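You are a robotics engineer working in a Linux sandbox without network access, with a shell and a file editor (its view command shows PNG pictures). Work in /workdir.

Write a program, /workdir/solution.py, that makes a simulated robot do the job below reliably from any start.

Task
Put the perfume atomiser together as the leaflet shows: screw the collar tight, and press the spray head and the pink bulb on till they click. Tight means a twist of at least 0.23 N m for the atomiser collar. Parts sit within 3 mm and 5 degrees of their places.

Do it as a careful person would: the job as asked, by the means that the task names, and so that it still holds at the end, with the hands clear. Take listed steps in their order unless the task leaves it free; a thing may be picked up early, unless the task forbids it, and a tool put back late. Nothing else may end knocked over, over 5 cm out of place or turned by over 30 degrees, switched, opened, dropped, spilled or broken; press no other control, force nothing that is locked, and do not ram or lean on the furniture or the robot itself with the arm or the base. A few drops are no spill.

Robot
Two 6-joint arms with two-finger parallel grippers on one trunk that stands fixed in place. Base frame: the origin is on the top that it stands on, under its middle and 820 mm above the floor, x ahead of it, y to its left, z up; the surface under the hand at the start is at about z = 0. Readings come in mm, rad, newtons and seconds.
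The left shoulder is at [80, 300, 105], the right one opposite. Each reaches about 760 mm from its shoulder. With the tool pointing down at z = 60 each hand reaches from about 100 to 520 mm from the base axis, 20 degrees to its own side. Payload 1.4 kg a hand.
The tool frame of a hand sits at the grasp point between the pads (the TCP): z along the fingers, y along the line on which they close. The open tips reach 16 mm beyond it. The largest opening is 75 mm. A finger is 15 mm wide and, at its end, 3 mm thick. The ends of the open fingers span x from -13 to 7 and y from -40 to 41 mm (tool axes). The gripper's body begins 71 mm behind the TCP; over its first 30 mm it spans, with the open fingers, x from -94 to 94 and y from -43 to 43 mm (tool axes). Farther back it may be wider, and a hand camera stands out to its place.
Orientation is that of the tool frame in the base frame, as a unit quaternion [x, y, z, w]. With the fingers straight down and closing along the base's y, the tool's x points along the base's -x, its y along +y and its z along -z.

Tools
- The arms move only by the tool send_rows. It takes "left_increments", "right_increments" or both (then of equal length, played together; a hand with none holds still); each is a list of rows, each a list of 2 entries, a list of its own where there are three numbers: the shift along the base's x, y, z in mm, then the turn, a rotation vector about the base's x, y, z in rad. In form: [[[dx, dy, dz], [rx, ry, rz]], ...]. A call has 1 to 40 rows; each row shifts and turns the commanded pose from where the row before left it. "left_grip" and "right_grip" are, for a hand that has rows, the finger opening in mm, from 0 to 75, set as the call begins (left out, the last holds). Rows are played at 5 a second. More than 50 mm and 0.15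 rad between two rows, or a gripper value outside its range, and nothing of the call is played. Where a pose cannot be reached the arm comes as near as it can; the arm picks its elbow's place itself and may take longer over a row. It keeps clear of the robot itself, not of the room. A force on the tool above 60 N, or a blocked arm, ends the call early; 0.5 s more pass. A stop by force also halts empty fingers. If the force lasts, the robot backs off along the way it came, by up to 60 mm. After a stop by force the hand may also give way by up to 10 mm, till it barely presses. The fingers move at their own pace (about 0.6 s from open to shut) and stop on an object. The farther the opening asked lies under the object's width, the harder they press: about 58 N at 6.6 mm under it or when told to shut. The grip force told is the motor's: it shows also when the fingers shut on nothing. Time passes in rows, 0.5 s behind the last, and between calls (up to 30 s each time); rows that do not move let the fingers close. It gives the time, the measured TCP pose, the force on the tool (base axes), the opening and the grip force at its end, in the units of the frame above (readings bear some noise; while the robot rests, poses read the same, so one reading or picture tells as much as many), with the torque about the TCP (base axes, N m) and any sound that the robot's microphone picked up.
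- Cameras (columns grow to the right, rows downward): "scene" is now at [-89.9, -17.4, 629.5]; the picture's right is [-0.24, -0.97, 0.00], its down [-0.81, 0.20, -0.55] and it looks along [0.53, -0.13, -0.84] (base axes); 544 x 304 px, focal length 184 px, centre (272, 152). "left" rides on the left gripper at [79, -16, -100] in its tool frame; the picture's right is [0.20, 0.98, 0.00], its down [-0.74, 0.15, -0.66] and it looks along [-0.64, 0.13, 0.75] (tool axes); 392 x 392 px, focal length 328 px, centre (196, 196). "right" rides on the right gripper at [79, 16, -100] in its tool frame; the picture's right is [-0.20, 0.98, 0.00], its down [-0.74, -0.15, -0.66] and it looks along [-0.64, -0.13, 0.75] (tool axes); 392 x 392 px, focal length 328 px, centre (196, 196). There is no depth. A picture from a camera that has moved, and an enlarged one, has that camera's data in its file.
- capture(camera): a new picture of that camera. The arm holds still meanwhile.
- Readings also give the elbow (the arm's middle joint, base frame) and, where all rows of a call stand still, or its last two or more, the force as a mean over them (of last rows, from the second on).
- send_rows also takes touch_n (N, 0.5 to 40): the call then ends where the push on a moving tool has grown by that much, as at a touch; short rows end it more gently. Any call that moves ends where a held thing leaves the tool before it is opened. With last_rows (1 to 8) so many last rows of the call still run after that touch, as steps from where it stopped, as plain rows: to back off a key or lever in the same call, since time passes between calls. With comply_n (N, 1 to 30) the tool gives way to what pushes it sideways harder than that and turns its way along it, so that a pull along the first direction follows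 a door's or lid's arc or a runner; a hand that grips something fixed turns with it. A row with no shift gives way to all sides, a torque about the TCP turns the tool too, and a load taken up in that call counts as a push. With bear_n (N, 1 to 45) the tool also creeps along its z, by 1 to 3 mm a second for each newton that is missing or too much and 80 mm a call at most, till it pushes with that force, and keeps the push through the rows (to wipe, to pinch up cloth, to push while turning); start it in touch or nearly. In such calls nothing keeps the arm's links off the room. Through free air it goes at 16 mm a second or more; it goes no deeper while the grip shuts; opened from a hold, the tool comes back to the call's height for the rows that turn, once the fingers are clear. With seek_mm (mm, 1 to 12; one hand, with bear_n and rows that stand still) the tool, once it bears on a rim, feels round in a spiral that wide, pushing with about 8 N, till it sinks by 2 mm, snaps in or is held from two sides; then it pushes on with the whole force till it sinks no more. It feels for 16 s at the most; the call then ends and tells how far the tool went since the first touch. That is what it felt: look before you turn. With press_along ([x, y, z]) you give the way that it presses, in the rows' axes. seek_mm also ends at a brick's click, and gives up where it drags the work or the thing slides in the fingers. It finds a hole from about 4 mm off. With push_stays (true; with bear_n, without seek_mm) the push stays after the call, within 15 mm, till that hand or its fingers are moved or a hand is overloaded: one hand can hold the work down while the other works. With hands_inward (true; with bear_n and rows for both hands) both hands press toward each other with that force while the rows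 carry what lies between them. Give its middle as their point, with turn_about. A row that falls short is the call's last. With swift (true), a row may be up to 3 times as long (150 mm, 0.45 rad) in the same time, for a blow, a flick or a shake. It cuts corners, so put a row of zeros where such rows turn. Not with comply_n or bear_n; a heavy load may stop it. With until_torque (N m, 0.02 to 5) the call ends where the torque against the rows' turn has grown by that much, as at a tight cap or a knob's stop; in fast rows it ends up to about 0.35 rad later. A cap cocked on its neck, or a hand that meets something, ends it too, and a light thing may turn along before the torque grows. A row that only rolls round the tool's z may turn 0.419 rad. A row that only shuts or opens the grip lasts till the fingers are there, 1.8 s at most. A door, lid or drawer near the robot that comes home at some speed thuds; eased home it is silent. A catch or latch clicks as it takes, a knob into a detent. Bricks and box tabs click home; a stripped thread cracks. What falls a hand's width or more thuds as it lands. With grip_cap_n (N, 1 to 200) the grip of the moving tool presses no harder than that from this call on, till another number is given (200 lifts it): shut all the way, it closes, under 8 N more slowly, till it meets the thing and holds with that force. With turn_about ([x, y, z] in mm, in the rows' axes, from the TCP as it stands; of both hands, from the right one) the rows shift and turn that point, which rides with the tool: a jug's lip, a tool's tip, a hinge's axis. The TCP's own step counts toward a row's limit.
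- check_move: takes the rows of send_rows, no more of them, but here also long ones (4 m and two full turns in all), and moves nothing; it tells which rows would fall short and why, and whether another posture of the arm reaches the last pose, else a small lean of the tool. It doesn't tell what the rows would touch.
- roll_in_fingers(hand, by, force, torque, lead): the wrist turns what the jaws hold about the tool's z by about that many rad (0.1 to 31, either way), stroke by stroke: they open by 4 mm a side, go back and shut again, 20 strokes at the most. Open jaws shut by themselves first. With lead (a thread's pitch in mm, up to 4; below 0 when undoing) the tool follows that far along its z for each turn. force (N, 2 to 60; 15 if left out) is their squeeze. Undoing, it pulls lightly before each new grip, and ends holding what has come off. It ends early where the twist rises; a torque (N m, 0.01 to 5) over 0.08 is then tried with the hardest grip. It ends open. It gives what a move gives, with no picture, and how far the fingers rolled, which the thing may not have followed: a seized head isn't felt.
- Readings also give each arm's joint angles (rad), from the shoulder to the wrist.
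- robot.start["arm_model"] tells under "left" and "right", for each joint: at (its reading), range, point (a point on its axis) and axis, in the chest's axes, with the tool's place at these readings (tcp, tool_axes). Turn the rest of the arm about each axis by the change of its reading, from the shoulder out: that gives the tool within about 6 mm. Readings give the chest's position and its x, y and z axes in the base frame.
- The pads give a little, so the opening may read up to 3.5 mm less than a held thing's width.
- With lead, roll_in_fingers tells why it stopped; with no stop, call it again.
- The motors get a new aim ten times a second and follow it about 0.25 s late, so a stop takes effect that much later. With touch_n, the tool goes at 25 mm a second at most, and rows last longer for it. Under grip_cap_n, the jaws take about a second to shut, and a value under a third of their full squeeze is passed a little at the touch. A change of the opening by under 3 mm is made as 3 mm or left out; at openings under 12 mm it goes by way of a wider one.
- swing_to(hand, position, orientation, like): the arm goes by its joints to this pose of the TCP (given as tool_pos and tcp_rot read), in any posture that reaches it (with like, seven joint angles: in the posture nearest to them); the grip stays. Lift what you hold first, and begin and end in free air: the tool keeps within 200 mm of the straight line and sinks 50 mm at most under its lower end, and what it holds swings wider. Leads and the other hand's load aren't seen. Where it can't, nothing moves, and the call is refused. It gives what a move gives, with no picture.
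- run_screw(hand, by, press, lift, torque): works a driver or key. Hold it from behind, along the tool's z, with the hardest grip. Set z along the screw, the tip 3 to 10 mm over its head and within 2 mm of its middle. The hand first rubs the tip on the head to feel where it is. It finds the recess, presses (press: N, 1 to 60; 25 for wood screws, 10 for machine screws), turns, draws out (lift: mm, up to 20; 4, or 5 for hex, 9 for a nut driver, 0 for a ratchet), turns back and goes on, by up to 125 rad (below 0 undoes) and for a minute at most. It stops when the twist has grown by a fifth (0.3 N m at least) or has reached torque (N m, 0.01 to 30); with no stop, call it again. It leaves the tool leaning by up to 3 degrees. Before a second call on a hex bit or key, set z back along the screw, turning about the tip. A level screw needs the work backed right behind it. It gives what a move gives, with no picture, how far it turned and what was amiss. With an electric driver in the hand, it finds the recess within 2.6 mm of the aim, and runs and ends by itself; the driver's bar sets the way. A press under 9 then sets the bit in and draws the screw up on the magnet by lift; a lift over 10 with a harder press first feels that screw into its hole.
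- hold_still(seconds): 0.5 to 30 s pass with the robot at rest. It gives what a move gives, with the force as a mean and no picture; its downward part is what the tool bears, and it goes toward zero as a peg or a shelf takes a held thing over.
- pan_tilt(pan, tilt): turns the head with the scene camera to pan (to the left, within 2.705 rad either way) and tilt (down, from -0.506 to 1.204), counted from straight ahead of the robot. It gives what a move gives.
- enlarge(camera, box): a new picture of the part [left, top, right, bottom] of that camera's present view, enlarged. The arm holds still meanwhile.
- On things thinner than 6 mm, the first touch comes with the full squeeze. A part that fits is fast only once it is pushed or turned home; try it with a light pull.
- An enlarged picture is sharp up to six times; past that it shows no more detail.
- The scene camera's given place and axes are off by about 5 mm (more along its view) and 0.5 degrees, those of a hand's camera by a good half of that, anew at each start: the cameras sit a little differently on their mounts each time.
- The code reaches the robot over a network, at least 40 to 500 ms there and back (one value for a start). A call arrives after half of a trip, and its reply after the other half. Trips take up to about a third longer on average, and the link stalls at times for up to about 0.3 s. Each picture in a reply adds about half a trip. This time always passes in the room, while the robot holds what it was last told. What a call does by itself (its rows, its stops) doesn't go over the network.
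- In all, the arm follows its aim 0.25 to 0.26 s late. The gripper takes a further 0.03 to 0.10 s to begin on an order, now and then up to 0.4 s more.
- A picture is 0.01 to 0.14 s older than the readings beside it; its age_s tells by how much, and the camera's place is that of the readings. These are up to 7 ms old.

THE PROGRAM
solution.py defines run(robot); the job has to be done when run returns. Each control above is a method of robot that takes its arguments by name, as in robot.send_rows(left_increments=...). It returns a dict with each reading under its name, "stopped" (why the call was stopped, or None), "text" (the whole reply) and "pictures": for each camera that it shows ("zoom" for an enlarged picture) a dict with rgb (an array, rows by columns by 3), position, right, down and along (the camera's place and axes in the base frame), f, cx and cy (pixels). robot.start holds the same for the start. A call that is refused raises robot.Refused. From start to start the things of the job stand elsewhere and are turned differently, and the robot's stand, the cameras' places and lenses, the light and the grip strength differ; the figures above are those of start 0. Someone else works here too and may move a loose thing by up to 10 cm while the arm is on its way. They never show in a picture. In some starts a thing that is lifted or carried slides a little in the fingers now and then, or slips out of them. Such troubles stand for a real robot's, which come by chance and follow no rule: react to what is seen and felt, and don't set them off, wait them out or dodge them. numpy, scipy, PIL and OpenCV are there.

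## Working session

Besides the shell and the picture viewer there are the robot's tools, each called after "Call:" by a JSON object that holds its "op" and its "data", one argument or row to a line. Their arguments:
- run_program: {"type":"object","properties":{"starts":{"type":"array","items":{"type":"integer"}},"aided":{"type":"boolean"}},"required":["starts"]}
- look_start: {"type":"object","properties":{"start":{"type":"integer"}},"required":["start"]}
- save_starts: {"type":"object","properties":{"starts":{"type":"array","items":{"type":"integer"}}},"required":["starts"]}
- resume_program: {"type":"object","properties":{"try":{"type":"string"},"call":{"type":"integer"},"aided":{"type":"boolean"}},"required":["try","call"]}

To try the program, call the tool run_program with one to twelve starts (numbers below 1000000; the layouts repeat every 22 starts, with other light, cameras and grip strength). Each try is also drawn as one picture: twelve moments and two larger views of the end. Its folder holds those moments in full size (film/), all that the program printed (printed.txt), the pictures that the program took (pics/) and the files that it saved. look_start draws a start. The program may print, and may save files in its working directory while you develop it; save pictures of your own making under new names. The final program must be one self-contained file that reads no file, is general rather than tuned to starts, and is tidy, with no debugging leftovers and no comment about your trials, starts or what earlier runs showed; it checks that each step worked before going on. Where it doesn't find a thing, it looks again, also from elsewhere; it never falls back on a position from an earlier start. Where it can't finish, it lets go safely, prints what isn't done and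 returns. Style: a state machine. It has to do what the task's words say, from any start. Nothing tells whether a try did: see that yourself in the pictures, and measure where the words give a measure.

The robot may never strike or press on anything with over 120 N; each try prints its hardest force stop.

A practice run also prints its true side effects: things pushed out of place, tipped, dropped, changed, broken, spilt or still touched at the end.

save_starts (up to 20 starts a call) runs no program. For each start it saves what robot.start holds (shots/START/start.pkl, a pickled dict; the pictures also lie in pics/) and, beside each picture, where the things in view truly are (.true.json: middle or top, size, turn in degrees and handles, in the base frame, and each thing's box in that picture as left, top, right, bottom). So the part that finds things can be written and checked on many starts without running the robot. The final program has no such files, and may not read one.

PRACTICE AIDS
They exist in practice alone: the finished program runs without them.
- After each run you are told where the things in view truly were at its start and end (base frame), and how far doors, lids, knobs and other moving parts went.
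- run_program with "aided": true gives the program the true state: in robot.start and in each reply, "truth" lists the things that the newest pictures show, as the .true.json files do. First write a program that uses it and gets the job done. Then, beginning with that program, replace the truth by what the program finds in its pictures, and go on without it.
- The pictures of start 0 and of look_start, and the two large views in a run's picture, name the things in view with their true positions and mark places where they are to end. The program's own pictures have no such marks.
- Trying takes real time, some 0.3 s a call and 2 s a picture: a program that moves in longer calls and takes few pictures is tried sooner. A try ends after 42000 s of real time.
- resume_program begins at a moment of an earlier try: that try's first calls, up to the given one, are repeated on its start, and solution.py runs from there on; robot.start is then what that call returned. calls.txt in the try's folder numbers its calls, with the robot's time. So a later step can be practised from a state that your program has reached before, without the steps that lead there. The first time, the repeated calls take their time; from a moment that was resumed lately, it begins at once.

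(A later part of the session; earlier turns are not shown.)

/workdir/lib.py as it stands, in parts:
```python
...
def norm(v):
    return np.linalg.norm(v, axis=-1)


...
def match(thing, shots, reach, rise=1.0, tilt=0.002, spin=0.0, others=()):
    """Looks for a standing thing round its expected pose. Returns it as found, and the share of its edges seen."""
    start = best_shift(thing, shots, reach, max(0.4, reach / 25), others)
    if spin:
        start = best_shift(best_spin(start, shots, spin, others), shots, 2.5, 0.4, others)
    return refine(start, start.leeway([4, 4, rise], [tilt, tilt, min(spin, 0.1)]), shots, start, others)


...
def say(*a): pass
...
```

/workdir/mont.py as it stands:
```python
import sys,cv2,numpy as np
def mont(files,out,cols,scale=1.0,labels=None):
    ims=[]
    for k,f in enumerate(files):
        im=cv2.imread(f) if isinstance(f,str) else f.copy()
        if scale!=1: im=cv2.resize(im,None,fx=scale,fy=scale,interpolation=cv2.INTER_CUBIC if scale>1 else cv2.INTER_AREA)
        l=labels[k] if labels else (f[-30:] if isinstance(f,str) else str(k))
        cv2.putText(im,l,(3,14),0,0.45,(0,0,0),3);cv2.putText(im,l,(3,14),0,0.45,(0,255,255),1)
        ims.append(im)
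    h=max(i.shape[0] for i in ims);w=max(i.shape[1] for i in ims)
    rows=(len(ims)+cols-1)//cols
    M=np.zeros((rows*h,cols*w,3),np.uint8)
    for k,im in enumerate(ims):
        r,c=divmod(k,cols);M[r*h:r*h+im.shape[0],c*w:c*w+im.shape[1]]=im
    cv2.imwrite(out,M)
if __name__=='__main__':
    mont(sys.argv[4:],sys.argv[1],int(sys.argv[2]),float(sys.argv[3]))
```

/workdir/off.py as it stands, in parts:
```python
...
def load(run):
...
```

```bash
cd /workdir && cat src/j_scene.py; cat drop.py devlib.py src/log.py; cat sm sy ed.py
```

```text
# ------------------------------------------------------------------- scene

SEEN = 0.42
MARKS = {"head": 16.0, "ring": 3.0, "tube": 8.0}
SPINS = {"flacon": np.pi / 8, "head": 0.3}


class Scene:
    """What is known of the board and the parts, and the looking that keeps it up to date."""

    def __init__(self, arm, room):
        self.arm, self.room = arm, room
        self.board = None
        self.things = {}
        self.seats = {}
        self.levels = {}
        self.handled = set()
        self.labelled = False
        self.searches = 0

    @property
    def flacon(self):
        return self.things["flacon"]

    def note(self, name, thing):
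        self.things[name] = thing
        self.room.posts[name] = thing.posts()
        return thing

    def place(self, name, thing):
        """Notes a thing at a new place. The level that it stands on anchors all later looks at it."""
        self.levels[name] = thing.p[2]
        return self.note(name, thing)

    def forget(self, name):
        self.handled.add(name)
        self.things.pop(name, None)
        self.room.posts.pop(name, None)

    def note_seat(self, name, height):
        """Counts a part as being on the flacon at a height, or as off it if that is None."""
        self.seats = {part: z for part, z in {**self.seats, name: height}.items() if z is not None}
        self.note("flacon", self.flacon.shaped(assembly(self.seats)))

    def note_board(self, board):
        self.board = board
        for name, (place, stand) in STANDS.items():
            self.room.posts[name + " stand"] = Thing(stand, board.scale, board.point(*place)).posts()

    def on_stand(self, name):
        place, stand = STANDS[name]
        return Thing(SHAPES[name] + stand, self.board.scale, self.board.point(*place), rot_z(self.board.yaw))

    def on_flacon(self, name, height=None):
        foot = self.flacon.point(self.seats[name] if height is None else height)
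        return Thing(SHAPES[name], self.board.scale, foot, self.flacon.R @ rot_z(NOZZLE_OVER_LABEL))

    def without(self, name):
        """The flacon with all that is on it but one part."""
        return self.flacon.shaped(assembly({part: z for part, z in self.seats.items() if part != name}))

    def keep_high(self):
        """Keeps the hand above all that may stand on the board while a thing's place is not known."""
        top = Thing(assembly(self.seats), self.board.scale, self.board.middle).posts()[:, 3].max()
        self.room.posts["unknown"] = np.array([[*self.board.middle[:2], 500, max(top, self.board.point(0, 0, 92)[2])]])

    def turn_to(self, points, turn, nearest=140, least_tilt=0.0):
        """Takes the camera to where it has points in view, from about that turn off the line from the shoulder."""
        middle = (points.min(0) + points.max(0)) / 2
        for pose in viewpoints(self.arm, self.room, middle, self.arm.outward(middle) + turn, nearest, least_tilt):
            if self.arm.sees(points, pose):
                return travel(self.arm, self.room, *pose)
        raise Trouble("there is no place to look from")

    def look_at(self, points, turn):
        self.turn_to(points, turn)
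        return self.arm.shoot_at(points, 1.3)

    def survey(self):
        """Finds the board, and calibrates the arm on its borders and on the parts on its stands."""
        arm, room, shots = self.arm, self.room, []
        TAG[0] = 'survey'  #D
        for count, q in enumerate(SURVEY, 1):
            travel(arm, room, *arm.pose_at(q))
            shots.append(arm.shoot())
            try:
                if count >= 3:
                    gain = mat_gain(shots)
                    board = rough_board(shots, gain)
                    break
            except Trouble:
                if count == len(SURVEY):
                    raise
        for q in border_postures(arm, board, free_postures(arm, room), 7):
            travel(arm, room, *arm.pose_at(q))
            shots.append(arm.shoot())
        views = [(shot, mat_borders(shot, gain)) for shot in shots]
        self.board, misfit = calibrate(arm, board, views)
        say('cal1', self.board.middle, np.degrees(self.board.yaw), '%.3f' % self.board.scale, misfit, arm.offsets * 1e3, arm.mount_shift)  #D
        if misfit > 1.5:
            raise Trouble("the board's borders do not fit the pictures")
        room.board = self.board
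        self.keep_high()
        marks = [mark for name in MARKS for turn in (-0.9, 0.9) for mark in self.mark(name, turn)]
        room.board, misfit = calibrate(arm, self.board, views, marks)
        self.note_board(room.board)
        say('cal2', self.board.middle, np.degrees(self.board.yaw), '%.3f' % self.board.scale, misfit, arm.offsets * 1e3, arm.mount_shift)  #D
        return shots

    def mark(self, name, turn):
        """Yields a calibration mark from a close picture of a part on its stand, if it is there."""
        TAG[0] = 'mark'  #D
        thing = self.on_stand(name)
        shot = self.look_at(thing.bounds(-15), turn)
        fitted, share = refine(thing, thing.leeway(5.0), [shot], best_shift(thing, [shot], 6))
        say('   mark', name, share, fitted.p - thing.p)  #D
        if share > 0.55:
            point = fitted.point(MARKS[name])
            yield (shot, np.add(STANDS[name][0], UP * MARKS[name]), shot.project(point),
                   norm(point - shot.place) / thing.scale)

    def calibrate_helper(self, arm):
        """Calibrates the other arm on the known board, and ties it to the flacon."""
        TAG[0] = 'left'  #D
        middle, shots = self.flacon.point(50), []
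        for turn, tilt in ((-0.6, 0.15), (0.6, 0.3), (0.0, 0.0), (0.0, 0.65)):
            for pose in viewpoints(arm, self.room, middle, arm.outward(middle) + turn, 220, tilt):
                travel(arm, self.room, *pose)
                shots.append(arm.shoot())
                break
        gain = mat_gain(shots)
        misfit = calibrate(arm, self.board, [(shot, mat_borders(shot, gain)) for shot in shots], known="board")[1]
        found, share = match(self.flacon, shots, 25, rise=6.0)
        say('left cal', misfit, arm.offsets * 1e3, arm.shoulder, found.p - self.flacon.p, share)  #D
        if misfit > 2.0 or share < SEEN:
            raise Missing("flacon")
        arm.shoulder = arm.shoulder + self.flacon.p - found.p

    def overview(self):
        """New pictures of the whole work place, from other sides each time, and the board's place from them."""
        TAG[0] = 'overview'  #D
        self.searches += 1
        shots = []
        for i, (u, v) in enumerate(((-170, -70), (-170, 70), (0, 70), (0, -70), (170, -70), (170, 70))):
            point = self.board.point(u, v, 20)
            bearing = self.arm.outward(point) + 1.1 * (-1) ** (i + self.searches)
            for pose in viewpoints(self.arm, self.room, point, bearing, 280):
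                travel(self.arm, self.room, *pose)
                shots.append(self.arm.shoot())
                break
        gain = mat_gain(shots)
        board, misfit = calibrate(self.arm, self.board, [(shot, mat_borders(shot, gain)) for shot in shots], known="arm")
        say('board again', board.middle - self.board.middle, board.yaw - self.board.yaw, misfit)  #D
        if misfit < 2.0:
            self.note_board(board)
        return shots

    def candidates(self, name, shots, guess):
        """Where a thing may be: at the guess, then as the given pictures show, then as new ones show."""
        if guess:
            yield guess.posed(at_rest(self.board, guess.p, 1)[0], turn_onto(guess.axis, UP) @ guess.R)
        shape = assembly(self.seats) if name == "flacon" else SHAPES[name]
        for attempt in range(3):
            shots = shots or self.overview()
            if name in STANDS:
                yield self.on_stand(name)
            rests = RESTS[name] if attempt or name in self.handled else RESTS[name][:1]
            places = [place for rest in rests for place in likely_places(shape, self.board, rest, shots)]
            yield from [thing for _, thing in sorted(places, key=lambda place: -place[0])[:4]]
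            shots = None

    def inspect(self, name, thing):
        """Fits a thing to close pictures from two sides. Returns it, or None if it is not there."""
        TAG[0] = 'inspect ' + name  #D
        shots = [self.look_at(thing.bounds(-25), turn) for turn in (0.8, -0.8)]
        trials = [thing.swung(thing.middle, UP * turn) for turn in np.linspace(-0.4, 0.4, 17)]
        found = best_pose(trials, shots, grid(8, 0.5), 0.5)
        found = refine(found, found.leeway([4, 4, 1], 0.1, about=found.middle), shots, found)[0]
        if angle_between(found.axis, UP) < 0.07:
            upright = found.posed(found.p, turn_onto(found.axis, UP) @ found.R)
            found = match(upright, shots, 4, spin=SPINS.get(name, 0.0) / 4)[0]
        twins = [found, found.swung(found.middle, np.pi * found.R[:, 0])] if name == "collar" else [found]
        shares = [own_share(name, twin, shots) for twin in twins]
        say('inspect', name, found.p, found.p - thing.p, found.axis, *shares); tell(name)  #D
        return twins[np.argmax(shares)] if max(shares) > (SEEN if name == "flacon" else 0.53) else None

    def find(self, name, shots=None, guess=None):
        """Searches the work place for a thing."""
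        self.keep_high()
        self.labelled = self.labelled and name != "flacon"
        for thing in self.candidates(name, shots, guess):
            found = self.inspect(name, thing)
            if found:
                del self.room.posts["unknown"]
                return self.place(name, found)
        raise Trouble("the %s was not found" % name)

    def confirm(self, name, reach=9.0, rise=0.5, lowest=-15.0, loose=None):
        """Fits a thing to one picture from where the hand is, but for a loose part on it. Returns the picture."""
        TAG[0] = 'see ' + name  #D
        thing = self.things[name]
        shot = self.arm.shoot_at(np.vstack([thing.bounds(lowest) + shift for shift in grid(reach / 2, reach / 2)]), 1.1)
        others = [self.arm.load] if self.arm.held else []
        if loose:
            thing, others = self.without(loose), [self.on_flacon(loose)]
        thing = thing.posed(np.r_[thing.p[:2], self.levels[name]])
        found, share = match(thing, [shot], reach, rise, spin=SPINS.get(name, 0.0) * (lowest < 0), others=others)
        if name == "flacon" and lowest < 0:
            found.R, facets = self.see_facets(found, shot, others)
            share = (share + facets) / 2
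        if name in STANDS:
            share = own_share(name, found, [shot])
        say('see', name, found.p, found.p - thing.p, 'yaw %.1f' % np.degrees(heading(found.R[:, 0])), share)  #D
        if share < SEEN:
            raise Missing(name)
        self.note(name, self.things[name].posed(found.p, found.R))
        return shot

    def see_facets(self, flacon, shot, others):
        """How the flacon is turned, from its body alone and its label if that shows, and the share of edges seen."""
        body, share = match(flacon.section(0, BODY_TOP), [shot], 3.0, 0.5, spin=0.3,
                            others=others + [flacon.section(BODY_TOP)])
        scores = label_scores(body, shot)
        if scores.max() < 5.5:
            return body.R, share
        self.labelled = True
        say('LABEL', scores.max()); tell('flacon')  #D
        return body.R @ rot_z(scores.argmax() * np.pi / 4), share

    def see_part(self, name, shot):
        """Fits a part that is on the flacon to a picture by itself."""
        part, others = self.on_flacon(name), [self.without(name)] + ([self.arm.load] if self.arm.held else [])
        return refine(part, part.leeway([0.4, 0.4, 0.1], [0.002, 0.002, 0.05]), [shot], part, others)[0]

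    def see_seat(self, name, shots, highest):
        """Looks for a part along the flacon's axis. Returns it with its height there."""
        part, others = self.on_flacon(name, SEATS[name]), [self.without(name)]
        shifts = np.array([shift + UP * z for z in np.arange(-3, highest, 0.4) for shift in grid(0.5, 0.5)])
        part = part.posed(part.p + shifts[shift_scores(part, shots, shifts, 0.4, others).argmax()] * UP)
        start = best_spin(part, shots, SPINS[name], others) if name in SPINS else part
        part, share = refine(start, start.leeway([0.15, 0.15, 2], [0.002, 0.002, 0.05]), shots, start, others)
        height = (part.p - self.flacon.p)[2] / part.scale
        share = max(share, match(part, shots, 2.0, tilt=0.02, others=others)[1])
        say('seat', name, height - SEATS[name], share, 'yaw %.1f' % np.degrees(heading(self.flacon.R.T @ -part.R[:, 1])))  #D
        if share < 0.35:
            raise Missing(name)
        return part, height

    def fit_held(self, name, slid):
        """Fits the held part to a picture: about as it was taken, or as if it had slid and swung in the fingers."""
        TAG[0] = 'held ' + name  #D
        thing, R = self.arm.in_room(self.arm.taken), self.arm.pose[1]
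        axes, pivot = turn_onto(-R[:, 2], thing.axis) @ R, thing.point(GRIPS[name].height)
        shots = [self.arm.shoot_at(np.vstack([thing.bounds(), thing.bounds() - 12 * slid * UP]), 1.35 + 0.3 * slid)]
        leans = (-0.06, -0.03, 0, 0.03, 0.06) if name == "bulb" else (0,)
        swings = np.arange(-0.7, 0.71, 0.05) if slid else (-0.04, 0, 0.04)
        shifts = grid(4, 0.4, axes.T[:2])
        if slid:
            shifts = np.array([axes[:, 1] * y - UP * z for y in np.arange(-2, 2.1, 0.5) for z in np.arange(-6, 16, 0.5)])
        start = best_pose([thing.swung(pivot, axes @ [a, b, 0]) for a in leans for b in swings], shots, shifts, 0.5)
        start = best_spin(start, shots, SPINS[name]) if name in SPINS else start
        thing = start if slid else thing
        leeway = thing.leeway([1.5, 0.7, 1.5], [0.01 + leans[-1] / 2, 0.03, 0.2], axes, thing.point(GRIPS[name].height))
        return refine(thing, leeway, shots, start)

    def see_held(self, name):
        """Measures how the held part sits in the fingers."""
        arm = self.arm
        was = arm.taken  #D
        found, share = self.fit_held(name, False)
        arm.hold(found, anew=False)
        if share < 0.7:
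            slid, better = self.fit_held(name, True)
            say('slid?', share, better, slid.p - found.p, slid.axis - found.axis)  #D
            if better > share + 0.1:
                share = better
                arm.hold(slid)
        say('held', name, arm.held.p, arm.held.p - was.p, 'axis', arm.held.axis[:2] * 100, (arm.held.axis - was.axis)[:2] * 100, share)  #D
        if share < 0.3:
            raise Trouble("the %s does not sit right in the fingers" % name)

    def see_miss(self, name):
        """The step from the held part's mouth to the tip that it rests on. Their touch tells the distance."""
        TAG[0] = 'dip'  #D
        part, top = self.arm.load, self.flacon.section(BODY_TOP)
        shot = self.arm.shoot_at(top.bounds(66), 1.6)
        start = best_shift(top, [shot], 5, 0.4, [part], shot.axes.T[:2])
        top = refine(top, top.leeway([3, 3, 0.1], 0, shot.axes), [shot], start, [part])[0]
        mouth = part.point(MOUTHS[name])
        frame = rot_z(heading(mouth - shot.place))
        along, aside, _ = (shot.on_level(shot.project(top.point(TIPS[name])), mouth[2]) - mouth) @ frame
        say('   miss', along, aside)  #D
        return frame @ [np.sign(along) * np.clip(abs(along), 1.4, 5.0), np.clip(aside, -1.0, 1.0) / 2, 0]
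_travel = travel
DROP = [True]
def travel(arm, room, p, R):
    if DROP[0] and arm.held:
        DROP[0] = False
        mid = arm.pose[0] + (p - arm.pose[0]) * 0.35
        _travel(arm, room, *arm.pose_at(arm.joints_near(np.r_[mid[:2], p[2] - 10], R)))
        arm.grip(arm.opening + 6); arm.follow([arm.aim] * 3)
        raise Trouble("slip")
    return _travel(arm, room, p, R)
def rep(a, what):
    say(what, 'tcp', a.pose[0], 'off', a.pose[0] - a.aimed_pose[0], 'F', a.force, 'T', a.torque, 'open', a.opening)
def tell(*names):
    for e in REC[0].log[::-1][:3]:
        if e[2].get('truth'):
            T = {t['name']: t for t in e[2]['truth']}
            say('   truth', *['%s %s y%d t%d z%s;' % (n, [int(x) for x in t['centre'][:2]], t['yaw'], t['tilt'], [int(x) for x in t['foot_top_z']]) for n in dict.fromkeys(names) for k, t in T.items() if k == TRUE[n]])
            return
TRUE = dict(flacon='cut glass flacon', tube='dip tube', ring='sealing ring', collar='atomiser collar', head='spray head', bulb='atomiser bulb', board='atomiser parts board')
class Pk(pickle.Pickler):
    def persistent_id(s, o):
        if o is REC[0]: return 'robot'
        if isinstance(o, type) and globals().get(o.__name__) is o and o.__name__ in ('Job', 'Arm', 'Room', 'Board', 'Thing', 'Lathe', 'Scene', 'Grip'): return o.__name__
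        if isinstance(o, dict) and 'pictures' in o: return 'reply'
class Up(pickle.Unpickler):
    def persistent_load(s, n): return REC[0] if n == 'robot' else REC[0].start if n == 'reply' else globals()[n]
import io, time as _time
T0 = _time.time()
def dev_state(job, state):
    n = len(REC[0].log) - 1
    say('STATE', state, job.parts[:1], 'call', n + BASE[0], 't %.0f' % job.right.reply['t'], 'real %.0f' % (_time.time() - T0), 'cpu %.0f' % _time.process_time())
    b = io.BytesIO(); Pk(b).dump((job, state)); KEEP.setdefault('cp', {})[n + BASE[0]] = b.getvalue()
    if STOP and (state, job.parts[0] if job.parts else '') == STOP: raise KeyboardInterrupt
BASE = [0]
def dev_start(make, state):
    if not RESUME: return make(), state
    BASE[0] = RESUME[1]
    job, state = Up(io.BytesIO(pickle.load(open('/workdir/runs/%s/log.pkl' % RESUME[0], 'rb'))[1]['cp'][RESUME[1]])).load()
    for k, v in dict(DEFAULTS).items(): job.__dict__.setdefault(k, v)
    job.troubles.clear()
    job.scene.__dict__.setdefault('handled', set(job.parts[:1])); job.right.__dict__.setdefault('taken', job.right.held)
    return job, state
DEFAULTS = {}
def dev(robot): real_run(robot)


import pickle, traceback
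np.set_printoptions(precision=2, suppress=True, linewidth=170)
class Rec:
    def __init__(s, robot):
        s._r = robot; s.start = robot.start; s.Refused = robot.Refused; s.log = [('start', {}, robot.start)]
    def __getattr__(s, name):
        f = getattr(s._r, name)
        def g(**k):
            r = f(**k); s.log.append((name, k, r)); return r
        return g
LOG = []; KEEP = {}; REC = []
def say(*a):
    LOG.append('[%d] ' % (len(REC[0].log) - 1) + ' '.join(('%.2f' % x if isinstance(x, (float, np.floating)) else str(x)) for x in a))
TAG = ['']
_shoot = Arm.shoot
def _logged(arm, *a, **k):
    s = _shoot(arm, *a, **k); s.call = len(REC[0].log) - 1
    KEEP.setdefault('shots', {})[s.call] = dict(side=arm.side.copy(), tag=TAG[0], cal=(arm.offsets, arm.mount_shift, arm.mount_turn), shoulder=arm.shoulder)
    return s
Arm.shoot = _logged
def truth_now():
    T = {}
    for e in REC[0].log:
        for t in e[2].get('truth', None) or []: T[t['name']] = t
    return T
def run(robot):
    rec = Rec(robot); REC.append(rec)
    try: dev(rec)
    except KeyboardInterrupt: pass
    except BaseException:
        say(traceback.format_exc()); print(traceback.format_exc()[-600:])
    pickle.dump((rec.log, KEEP), open('log.pkl', 'wb'))
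    open('say.txt', 'w').write('\n'.join(LOG) + '\n')
#!/usr/bin/env python3
"""sm RUN: compact summary of each start of a run"""
import sys,glob,re
for d in sorted(glob.glob('runs/%s*'%sys.argv[1])):
    out=[];last=None
    for l in open(d+'/say.txt'):
        m=re.match(r'\[(\d+)\] +(.*)',l)
        if not m: continue
        c,t=m.groups(); w=t.split(); o=None
        if w[0]=='ENTRY': o='E%s%.0f'%(w[1][0],float(w[-1]))
        elif w[0]=='seat': o='s%.1f'%float(w[2])+('(%s)'%w[3] if float(w[3])<0.55 else '')+('y'+w[-1] if w[1]=='head' else '')
        elif w[0]=='TROUBLE': o='\n  [%s]!%s:%s'%(c,w[1],re.search(r'\([\'"](.*?)[\'"]\)',t).group(1)[:70])
        elif w[0]=='EVENT': o='<%s>'%' '.join(x for x in w[1:] if x!='None')[:50]
        elif w[0]=='carry': o='[%s]carry%s'%(c,w[w.index('turn')+1])
        elif w[0]=='STATE' and w[1] in('stand_up','push_home','twist','finish'): o='[%s]%s'%(c,w[1])
        elif w[0]=='TWIST':
            if out[-1].startswith('T'): out.pop()
            o='T%s/%s'%(w[1],w[2])
        elif w[0]=='board': o='overview'
        elif w[0]=='held' and float(w[-1])<0.5: o='held(%s)'%w[-1]
        elif w[0]=='see' and float(w[-1])<0.47: o='see(%s)'%w[-1]
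        if o: out.append(o)
    print(d[5:],' '.join(out)[:int(sys.argv[2]) if len(sys.argv)>2 else 900])
#!/bin/bash
d=${1:-$(ls -d runs/* | tail -1)}; [ -d "$d" ] || d=runs/$d
grep -v settle $d/say.txt | sed 's/truth //; s/atomiser //; s/cut glass //; s/  */ /g; s/\.0\([],]\)/\1/g; s/\.00 / /g; s/ {}$//' | cut -c1-${W:-220}
def sub(path, old, new, n=1):
    import glob
    path=glob.glob('src/%s*.py'%path)[0] if not path.endswith('.py') else path
    s=open(path).read(); assert s.count(old)>=1, (path, old[:60]); assert n==0 or s.count(old)==n, (s.count(old), old[:60]); open(path,'w').write(s.replace(old,new))
def put(path, name, new):
    """replace a def (method or function) by name"""
    import glob,re
    path=glob.glob('src/%s*.py'%path)[0]
    s=open(path).read(); m=list(re.finditer(r'^( *)def %s\(.*\n(?:(?:\1 .*)?\n)*'%name, s, re.M)); assert len(m)==1,(name,len(m))
    m=m[0]; old=m.group(0); tail=old[len(old.rstrip('\n')):]
    open(path,'w').write(s[:m.start()]+(new.strip('\n')+tail if new else '')+s[m.end():])
```

```bash
cd /workdir && cat tr.py; python3 tr.py 036; python3 tr.py 037; ./sm 037 420; cat show.py
```

```text
"""tr.py RUN: final tilts and jumps of things in truth"""
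from off import *
import sys
N=dict(f='cut glass flacon',t='dip tube',r='sealing ring',c='atomiser collar',h='spray head',b='atomiser bulb')
for run in sorted(glob.glob('runs/%s*'%sys.argv[1])):
    L,keep=pickle.load(open(run+'/log.pkl','rb')); T={}; ev=[]; at={}
    for i,e in enumerate(L):
        for t in e[2].get('truth',None) or []:
            n=t['name']; o=T.get(n)
            if o and n not in N.values() and 'cord' not in n and (norm(np.subtract(o['centre'],t['centre']))>1.9 or abs(o.get('yaw',0)-t.get('yaw',0))>1.5): ev.append('%d-%d %s %s %d;'%(at[n],i,n,np.subtract(t['centre'],o['centre']),t.get('yaw',0)-o.get('yaw',0)))
            T[n]=t; at[n]=i
    f=T[N['f']]
    print(run[-7:],*['%s%d%s'%(k,T[n]['tilt'],np.subtract(T[n]['centre'],f['centre'])[:2].astype(int).tolist() if k in 'tb' else '') for k,n in N.items() if n in T],*ev)
_start0 f0 t0[0, 0] r0 c0 h2 b2[1, 1]
start10 f0 t0[-1, 1] r0 c0 h1 b1[-1, 1] 95-96 atomiser parts board [-7. -6.  0.] -4;
start11 f0 t0[0, 0] r0 c0 h2 b2[0, 2] 114-115 atomiser parts board [2. 4. 0.] -1;
start12 f0 t0[0, 0] r0 c0 h2 b2[1, 1]
start16 f0 t0[-1, 0] r0 c0 h1 b1[-1, 0]
_start9 f0 t0[0, 0] r0 c0 h2 b2[0, 1]
tart111 f0 t0[-1, 0] r0 c0 h0 b0[-1, -1]
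tart123 f0 t0[0, 0] r0 c0 h0 b0[-1, 0]
tart124 f0 t0[0, 0] r0 c0 h2 b2[-1, 1]
tart125 f0 t0[0, -1] r0 c0 h1 b1[0, 0]
tart127 f0 t0[12, -84] r0 c0 h0 b0[-47, -296]
tart128 f0 t0[0, 0] r0 c0 h1 b1[0, 1]
tart129 f0 t0[0, 1] r0 c0 h0 b0[0, 1]
tart130 f0 t0[0, 0] r0 c0 h0 b0[0, 0]
tart131 f0 t0[0, 1] r0 c0 h1 b1[0, 1]
037_start111 [40]carry0.00 Et5 s0.2 Er5 s0.5 Ec1 Ec5 s5.6 s4.6 s3.6 s2.3 s0.9 s-0.2 [263]carry1.21 [294]twist T0.48/-0.46 s0.2 Eh4 <snap> s-1.1y0.2 Eb7 <snap> s0.4 [419]finish
037_start123 overview Et5 s0.6 Er5 s1.0 Ec5 s5.2 s4.0 s3.4 s1.8 s0.9 s0.2 [230]carry-1.19 [262]twist T0.51/-0.49 s-0.3 <snap> Eh12 s-1.4y1.4 Eb6 <snap> s0.3 [354]finish
037_start124 [40]carry0.00 Et5 s-0.1 Er11 s-0.2 Ec8 s5.4 s4.6 s3.3 s2.3 s1.6 s0.2 [228]carry-2.60 [247]carry-2.60 [260]carry2.20 [292]twist T0.50/-0.52 s-0.1 Eh6 <snap> s-0.8y-3.8 Eb-0 Eb1 Eb1 Eb7 <snap> s-0.0 [463]finish
037_start125 Et5 s-0.8 Er4 s-0.2 Ec2 Ec8 s4.3 s3.1 s1.8 s1.1 s-0.2 see(0.44) [215]carry-2.60 [235]carry-0.42 [268]twist T0.50/-0.50 s-0.7 Eh1 Eh1 Eh1 Eh7 <snap> s-1.2y0.4 Eb2 Eb2 Eb3 Eb2 Eb3 Eb3 Eb7 <snap> s-1.1 [508]finish
037_start127 
  [22]!survey:there is no place to look from 
  [45]!survey:there is no place to look from 
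  [68]!survey:there is no place to look from 
  [91]!survey:there is no place to look from 
  [114]!survey:there is no place to look from
037_start128 overview Et4 s0.1 Er8 s0.8 Ec5 s4.9 s4.0 s3.1 s1.9 s1.1 s0.1 [235]carry-2.60 see(0.38) 
  [250]!face:the flacon is not where it was expected overview [269]carry0.51 [301]twist T0.54/-0.43 s-0.7 Eh7 <snap> s-0.2y-3.6 Eb11 <snap> s1.3 [396]finish
037_start129 [40]carry0.00 Et5 s-0.4 Er4 s-0.1 Ec6 s5.2 s4.0 s3.2 s1.9 s0.6 s0.8 [226]carry-2.60 [246]carry-1.12 [279]twist T0.58/-0.47 s-0.2 Eh5 <snap> s-0.7y13.3 Eb5 <snap> s1.8 [365]finish
037_start130 [40]carry0.00 Et4 s-0.3 Er6 s-0.1 Ec1 Ec7 s5.0 s3.6 s2.6 s1.6 s0.6 s-0.1 [242]carry-2.60 see(0.46) [261]carry2.94 [291]twist T0.51/-0.47 s-0.5 Eh9 <snap> s-1.0y3.4 Eb7 <snap> s1.0 [415]finish
037_start131 [40]carry0.00 Et5 s0.5 Er12 s-0.1 Ec5 s4.3 s3.1 s2.1 s0.9 s-0.1 [197]carry-1.63 [227]twist T0.52/-0.40 s-0.4 Eh6 <snap> s-1.2y-1.7 Eb2 Eb2 Eb2 Eb2 Eb2 Eb6 <snap> s1.5 [394]finish
from off import *
from mont import mont
import sys,os
def bgr(s): return np.clip(s.rgb,0,255).astype(np.uint8)[...,::-1].copy()
if __name__=='__main__':
    # show.py cols scale RUN:sel ...   sel = comma list of tags, call numbers or a-b ranges
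    ims=[];labs=[]
    for a in sys.argv[3:]:
        run,sel=a.split(':'); arm,shots,truth,L,keep=load(run)
        def ok(s,t):
            if t[0].isdigit():
                r=[int(x) for x in t.split('-')]; return r[0]<=s.call<=r[-1]
            return s.tag.startswith(t)
        for s in shots:
            if any(ok(s,t) for t in sel.split(',')):
                ims.append(cv2.resize(cv2.rotate(bgr(s),cv2.ROTATE_180),(392,392),interpolation=cv2.INTER_AREA)); labs.append('%s %d %s'%(run[-2:],s.call,s.tag))
    if os.path.exists('v/a.png'): os.remove('v/a.png')
    mont(ims,'v/a.png',int(sys.argv[1]),float(sys.argv[2]),labs)
```

```bash
cd /workdir && cat > mv.py <<'E'
from off import *
import sys,re
N={'cut glass flacon':'f','atomiser collar':'c','dip tube':'t','sealing ring':'r','spray head':'h','atomiser bulb':'b'}
for run in sorted(glob.glob('runs/%s*'%sys.argv[1])):
    L,keep=pickle.load(open(run+'/log.pkl','rb')); T={}; ev=[]; at={}
    first=[int(re.match(r'\[(\d+)',l).group(1)) for l in open(run+'/say.txt') if 'gripped' in l][:1]
    for i,e in enumerate(L[:130]):
        for t in e[2].get('truth',None) or []:
            n=t['name']; o=T.get(n)
            if o and N.get(n,'x') in 'fc' and norm(np.subtract(o['centre'],t['centre'])[:2])>12: ev.append('%d-%d(t%.0f-%.0f) %s %s;'%(at[n],i,L[at[n]][2]['t'],e[2]['t'],N[n],np.subtract(t['centre'],o['centre'])))
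            T[n]=t; at[n]=i
    print(run[-7:],first,*ev[:2])
E
python3 mv.py 03[67]; ls runs | tail -12; python3 show.py 4 0.8 037_start123:329-360
```

```text
_start0 [47] 49-50(t129-131) f [ 13. -28.  -1.]; 108-109(t221-227) c [-28.  66.   0.];
start10 [51] 53-54(t132-136) f [-98. -44.  -5.]; 62-63(t145-147) c [-86. -41.   0.];
start11 [51] 116-117(t249-254) c [-33. -86.   4.];
037_start125
037_start127
037_start128
037_start129
037_start130
037_start131
038_start123
039_start123
040_start123
041_start123
042_start123
043_start123Traceback (most recent call last):
  File "/workdir/mv.py", line 10, in <module>
    if o and N.get(n,'x') in 'fc' and norm(np.subtract(o['centre'],t['centre'])[:2])>12: ev.append('%d-%d(t%.0f-%.0f) %s %s;'%(at[n],i,L[at[n]][2]['t'],e[2]['t'],N[n],np.subtract(t['centre'],o['centre'])))
                                                                                                                                       ~~~~~~~~~~~^^^^^
KeyError: 't'
```

```bash
cd /workdir && sed -i "s/L\[at\[n\]\]\[2\]\['t'\],e\[2\]\['t'\]/L[at[n]][2].get('t',-1),e[2].get('t',-1)/" mv.py && python3 mv.py 03[67]; ./sm 036 260
```

```text
_start0 [47] 49-50(t129-131) f [ 13. -28.  -1.]; 108-109(t221-227) c [-28.  66.   0.];
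start10 [51] 53-54(t132-136) f [-98. -44.  -5.]; 62-63(t145-147) c [-86. -41.   0.];
start11 [51] 116-117(t249-254) c [-33. -86.   4.];
start12 [46] 116-117(t-1-227) c [ 64. -36. 103.];
start16 [50] 110-111(t233-239) c [-51.   1.   0.];
_start9 [50] 52-53(t144-147) f [-84. -26.  -4.]; 122-123(t-1-268) c [-116.   44.   97.];
tart111 [49] 51-52(t137-139) f [ 38. -14.  -4.]; 127-128(t-1-264) c [-68. 188.  95.];
tart123 [71] 32-33(t-1-84) f [-85. -24.   0.];
tart124 [47] 49-50(t157-162) f [-111.  -28.   -2.]; 126-127(t-1-318) c [-102.   56.   89.];
tart125 [48] 111-112(t-1-241) c [ -38. -106.   95.];
tart127 []
tart128 [71] 32-33(t-1-81) f [ -8. -30.   0.];
tart129 [48] 50-51(t135-137) f [-41. -24.   0.]; 123-124(t-1-254) c [-119.   66.   99.];
tart130 [47] 49-50(t132-134) f [ 14. -28.  -5.]; 119-120(t-1-256) c [-23. 184.  92.];
tart131 [48] 50-51(t134-138) f [-84.  41.  -2.]; 116-117(t-1-242) c [ 33. -57.  92.];
036_start0 [40]carry0.00 Et5 s-0.1 Er13 s-0.0 see(0.00) 
  [110]!take:the collar is not where it was expected overview [125]stand_up Ec4 s4.2 s3.2 s2.1 s1.2 s0.1 [239]carry-2.60 [272]twist T0.59/-0.51 s-0.5 Eh7 <snap> s-0.4y-0.6 Eb10 <snap> s1.9 [385]finish
036_start10 [40]carry0.00 Et5 s-0.2 Er17 s0.3 see(0.01) 
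  [120]!take:the collar is not where it was expected overview Ec1 Ec4 s4.7 s4.1 s2.9 s1.7 s0.7 s0.2 [263]carry-2.60 [283]carry-0.29 [317]twist T0.49/-0.48 s-0.0 Eh6 <snap> s-0.5y0.2 see(0.30) 
  [378]!take:the bulb 
036_start11 Et13 s0.5 Er13 s0.3 [107]stand_up Ec4 s5.5 s4.2 s3.0 s2.0 s1.0 s0.3 [229]carry-2.60 [244]carry0.23 [274]twist T0.53/-0.49 s0.1 Eh6 <snap> s0.1y0.1 Eb5 <snap> s2.0 [370]finish
036_start12 Et12 s-0.2 Er11 s-0.3 Ec7 s4.9 s3.7 s2.4 s1.6 s0.5 s0.6 [222]carry-0.27 [254]twist T0.61/-0.59 s0.2 Eh8 <snap> s-0.6y0.9 Eb7 <snap> s2.6 [351]finish
036_start16 Et8 s0.5 Er5 s-0.6 [102]stand_up Ec3 Ec7 s5.5 s4.6 s3.6 s2.1 s1.2 s-0.0 [249]carry-2.60 [269]carry-0.64 [308]twist T0.54/-0.43 s-0.5 Eh7 <snap> s-1.0y-1.2 Eb6 <snap> s0.6 [405]finish
036_start9 [40]carry0.00 Et7 s0.4 Er5 s-0.7 Ec5 s4.5 s2.9 s2.2 s0.9 s0.3 s0.3 [227]carry-0.71 [259]twist T0.45/-0.51 s-0.4 Eh10 <snap> s-0.3y-0.3 Eb7 <snap> s2.0 [348]finish
```

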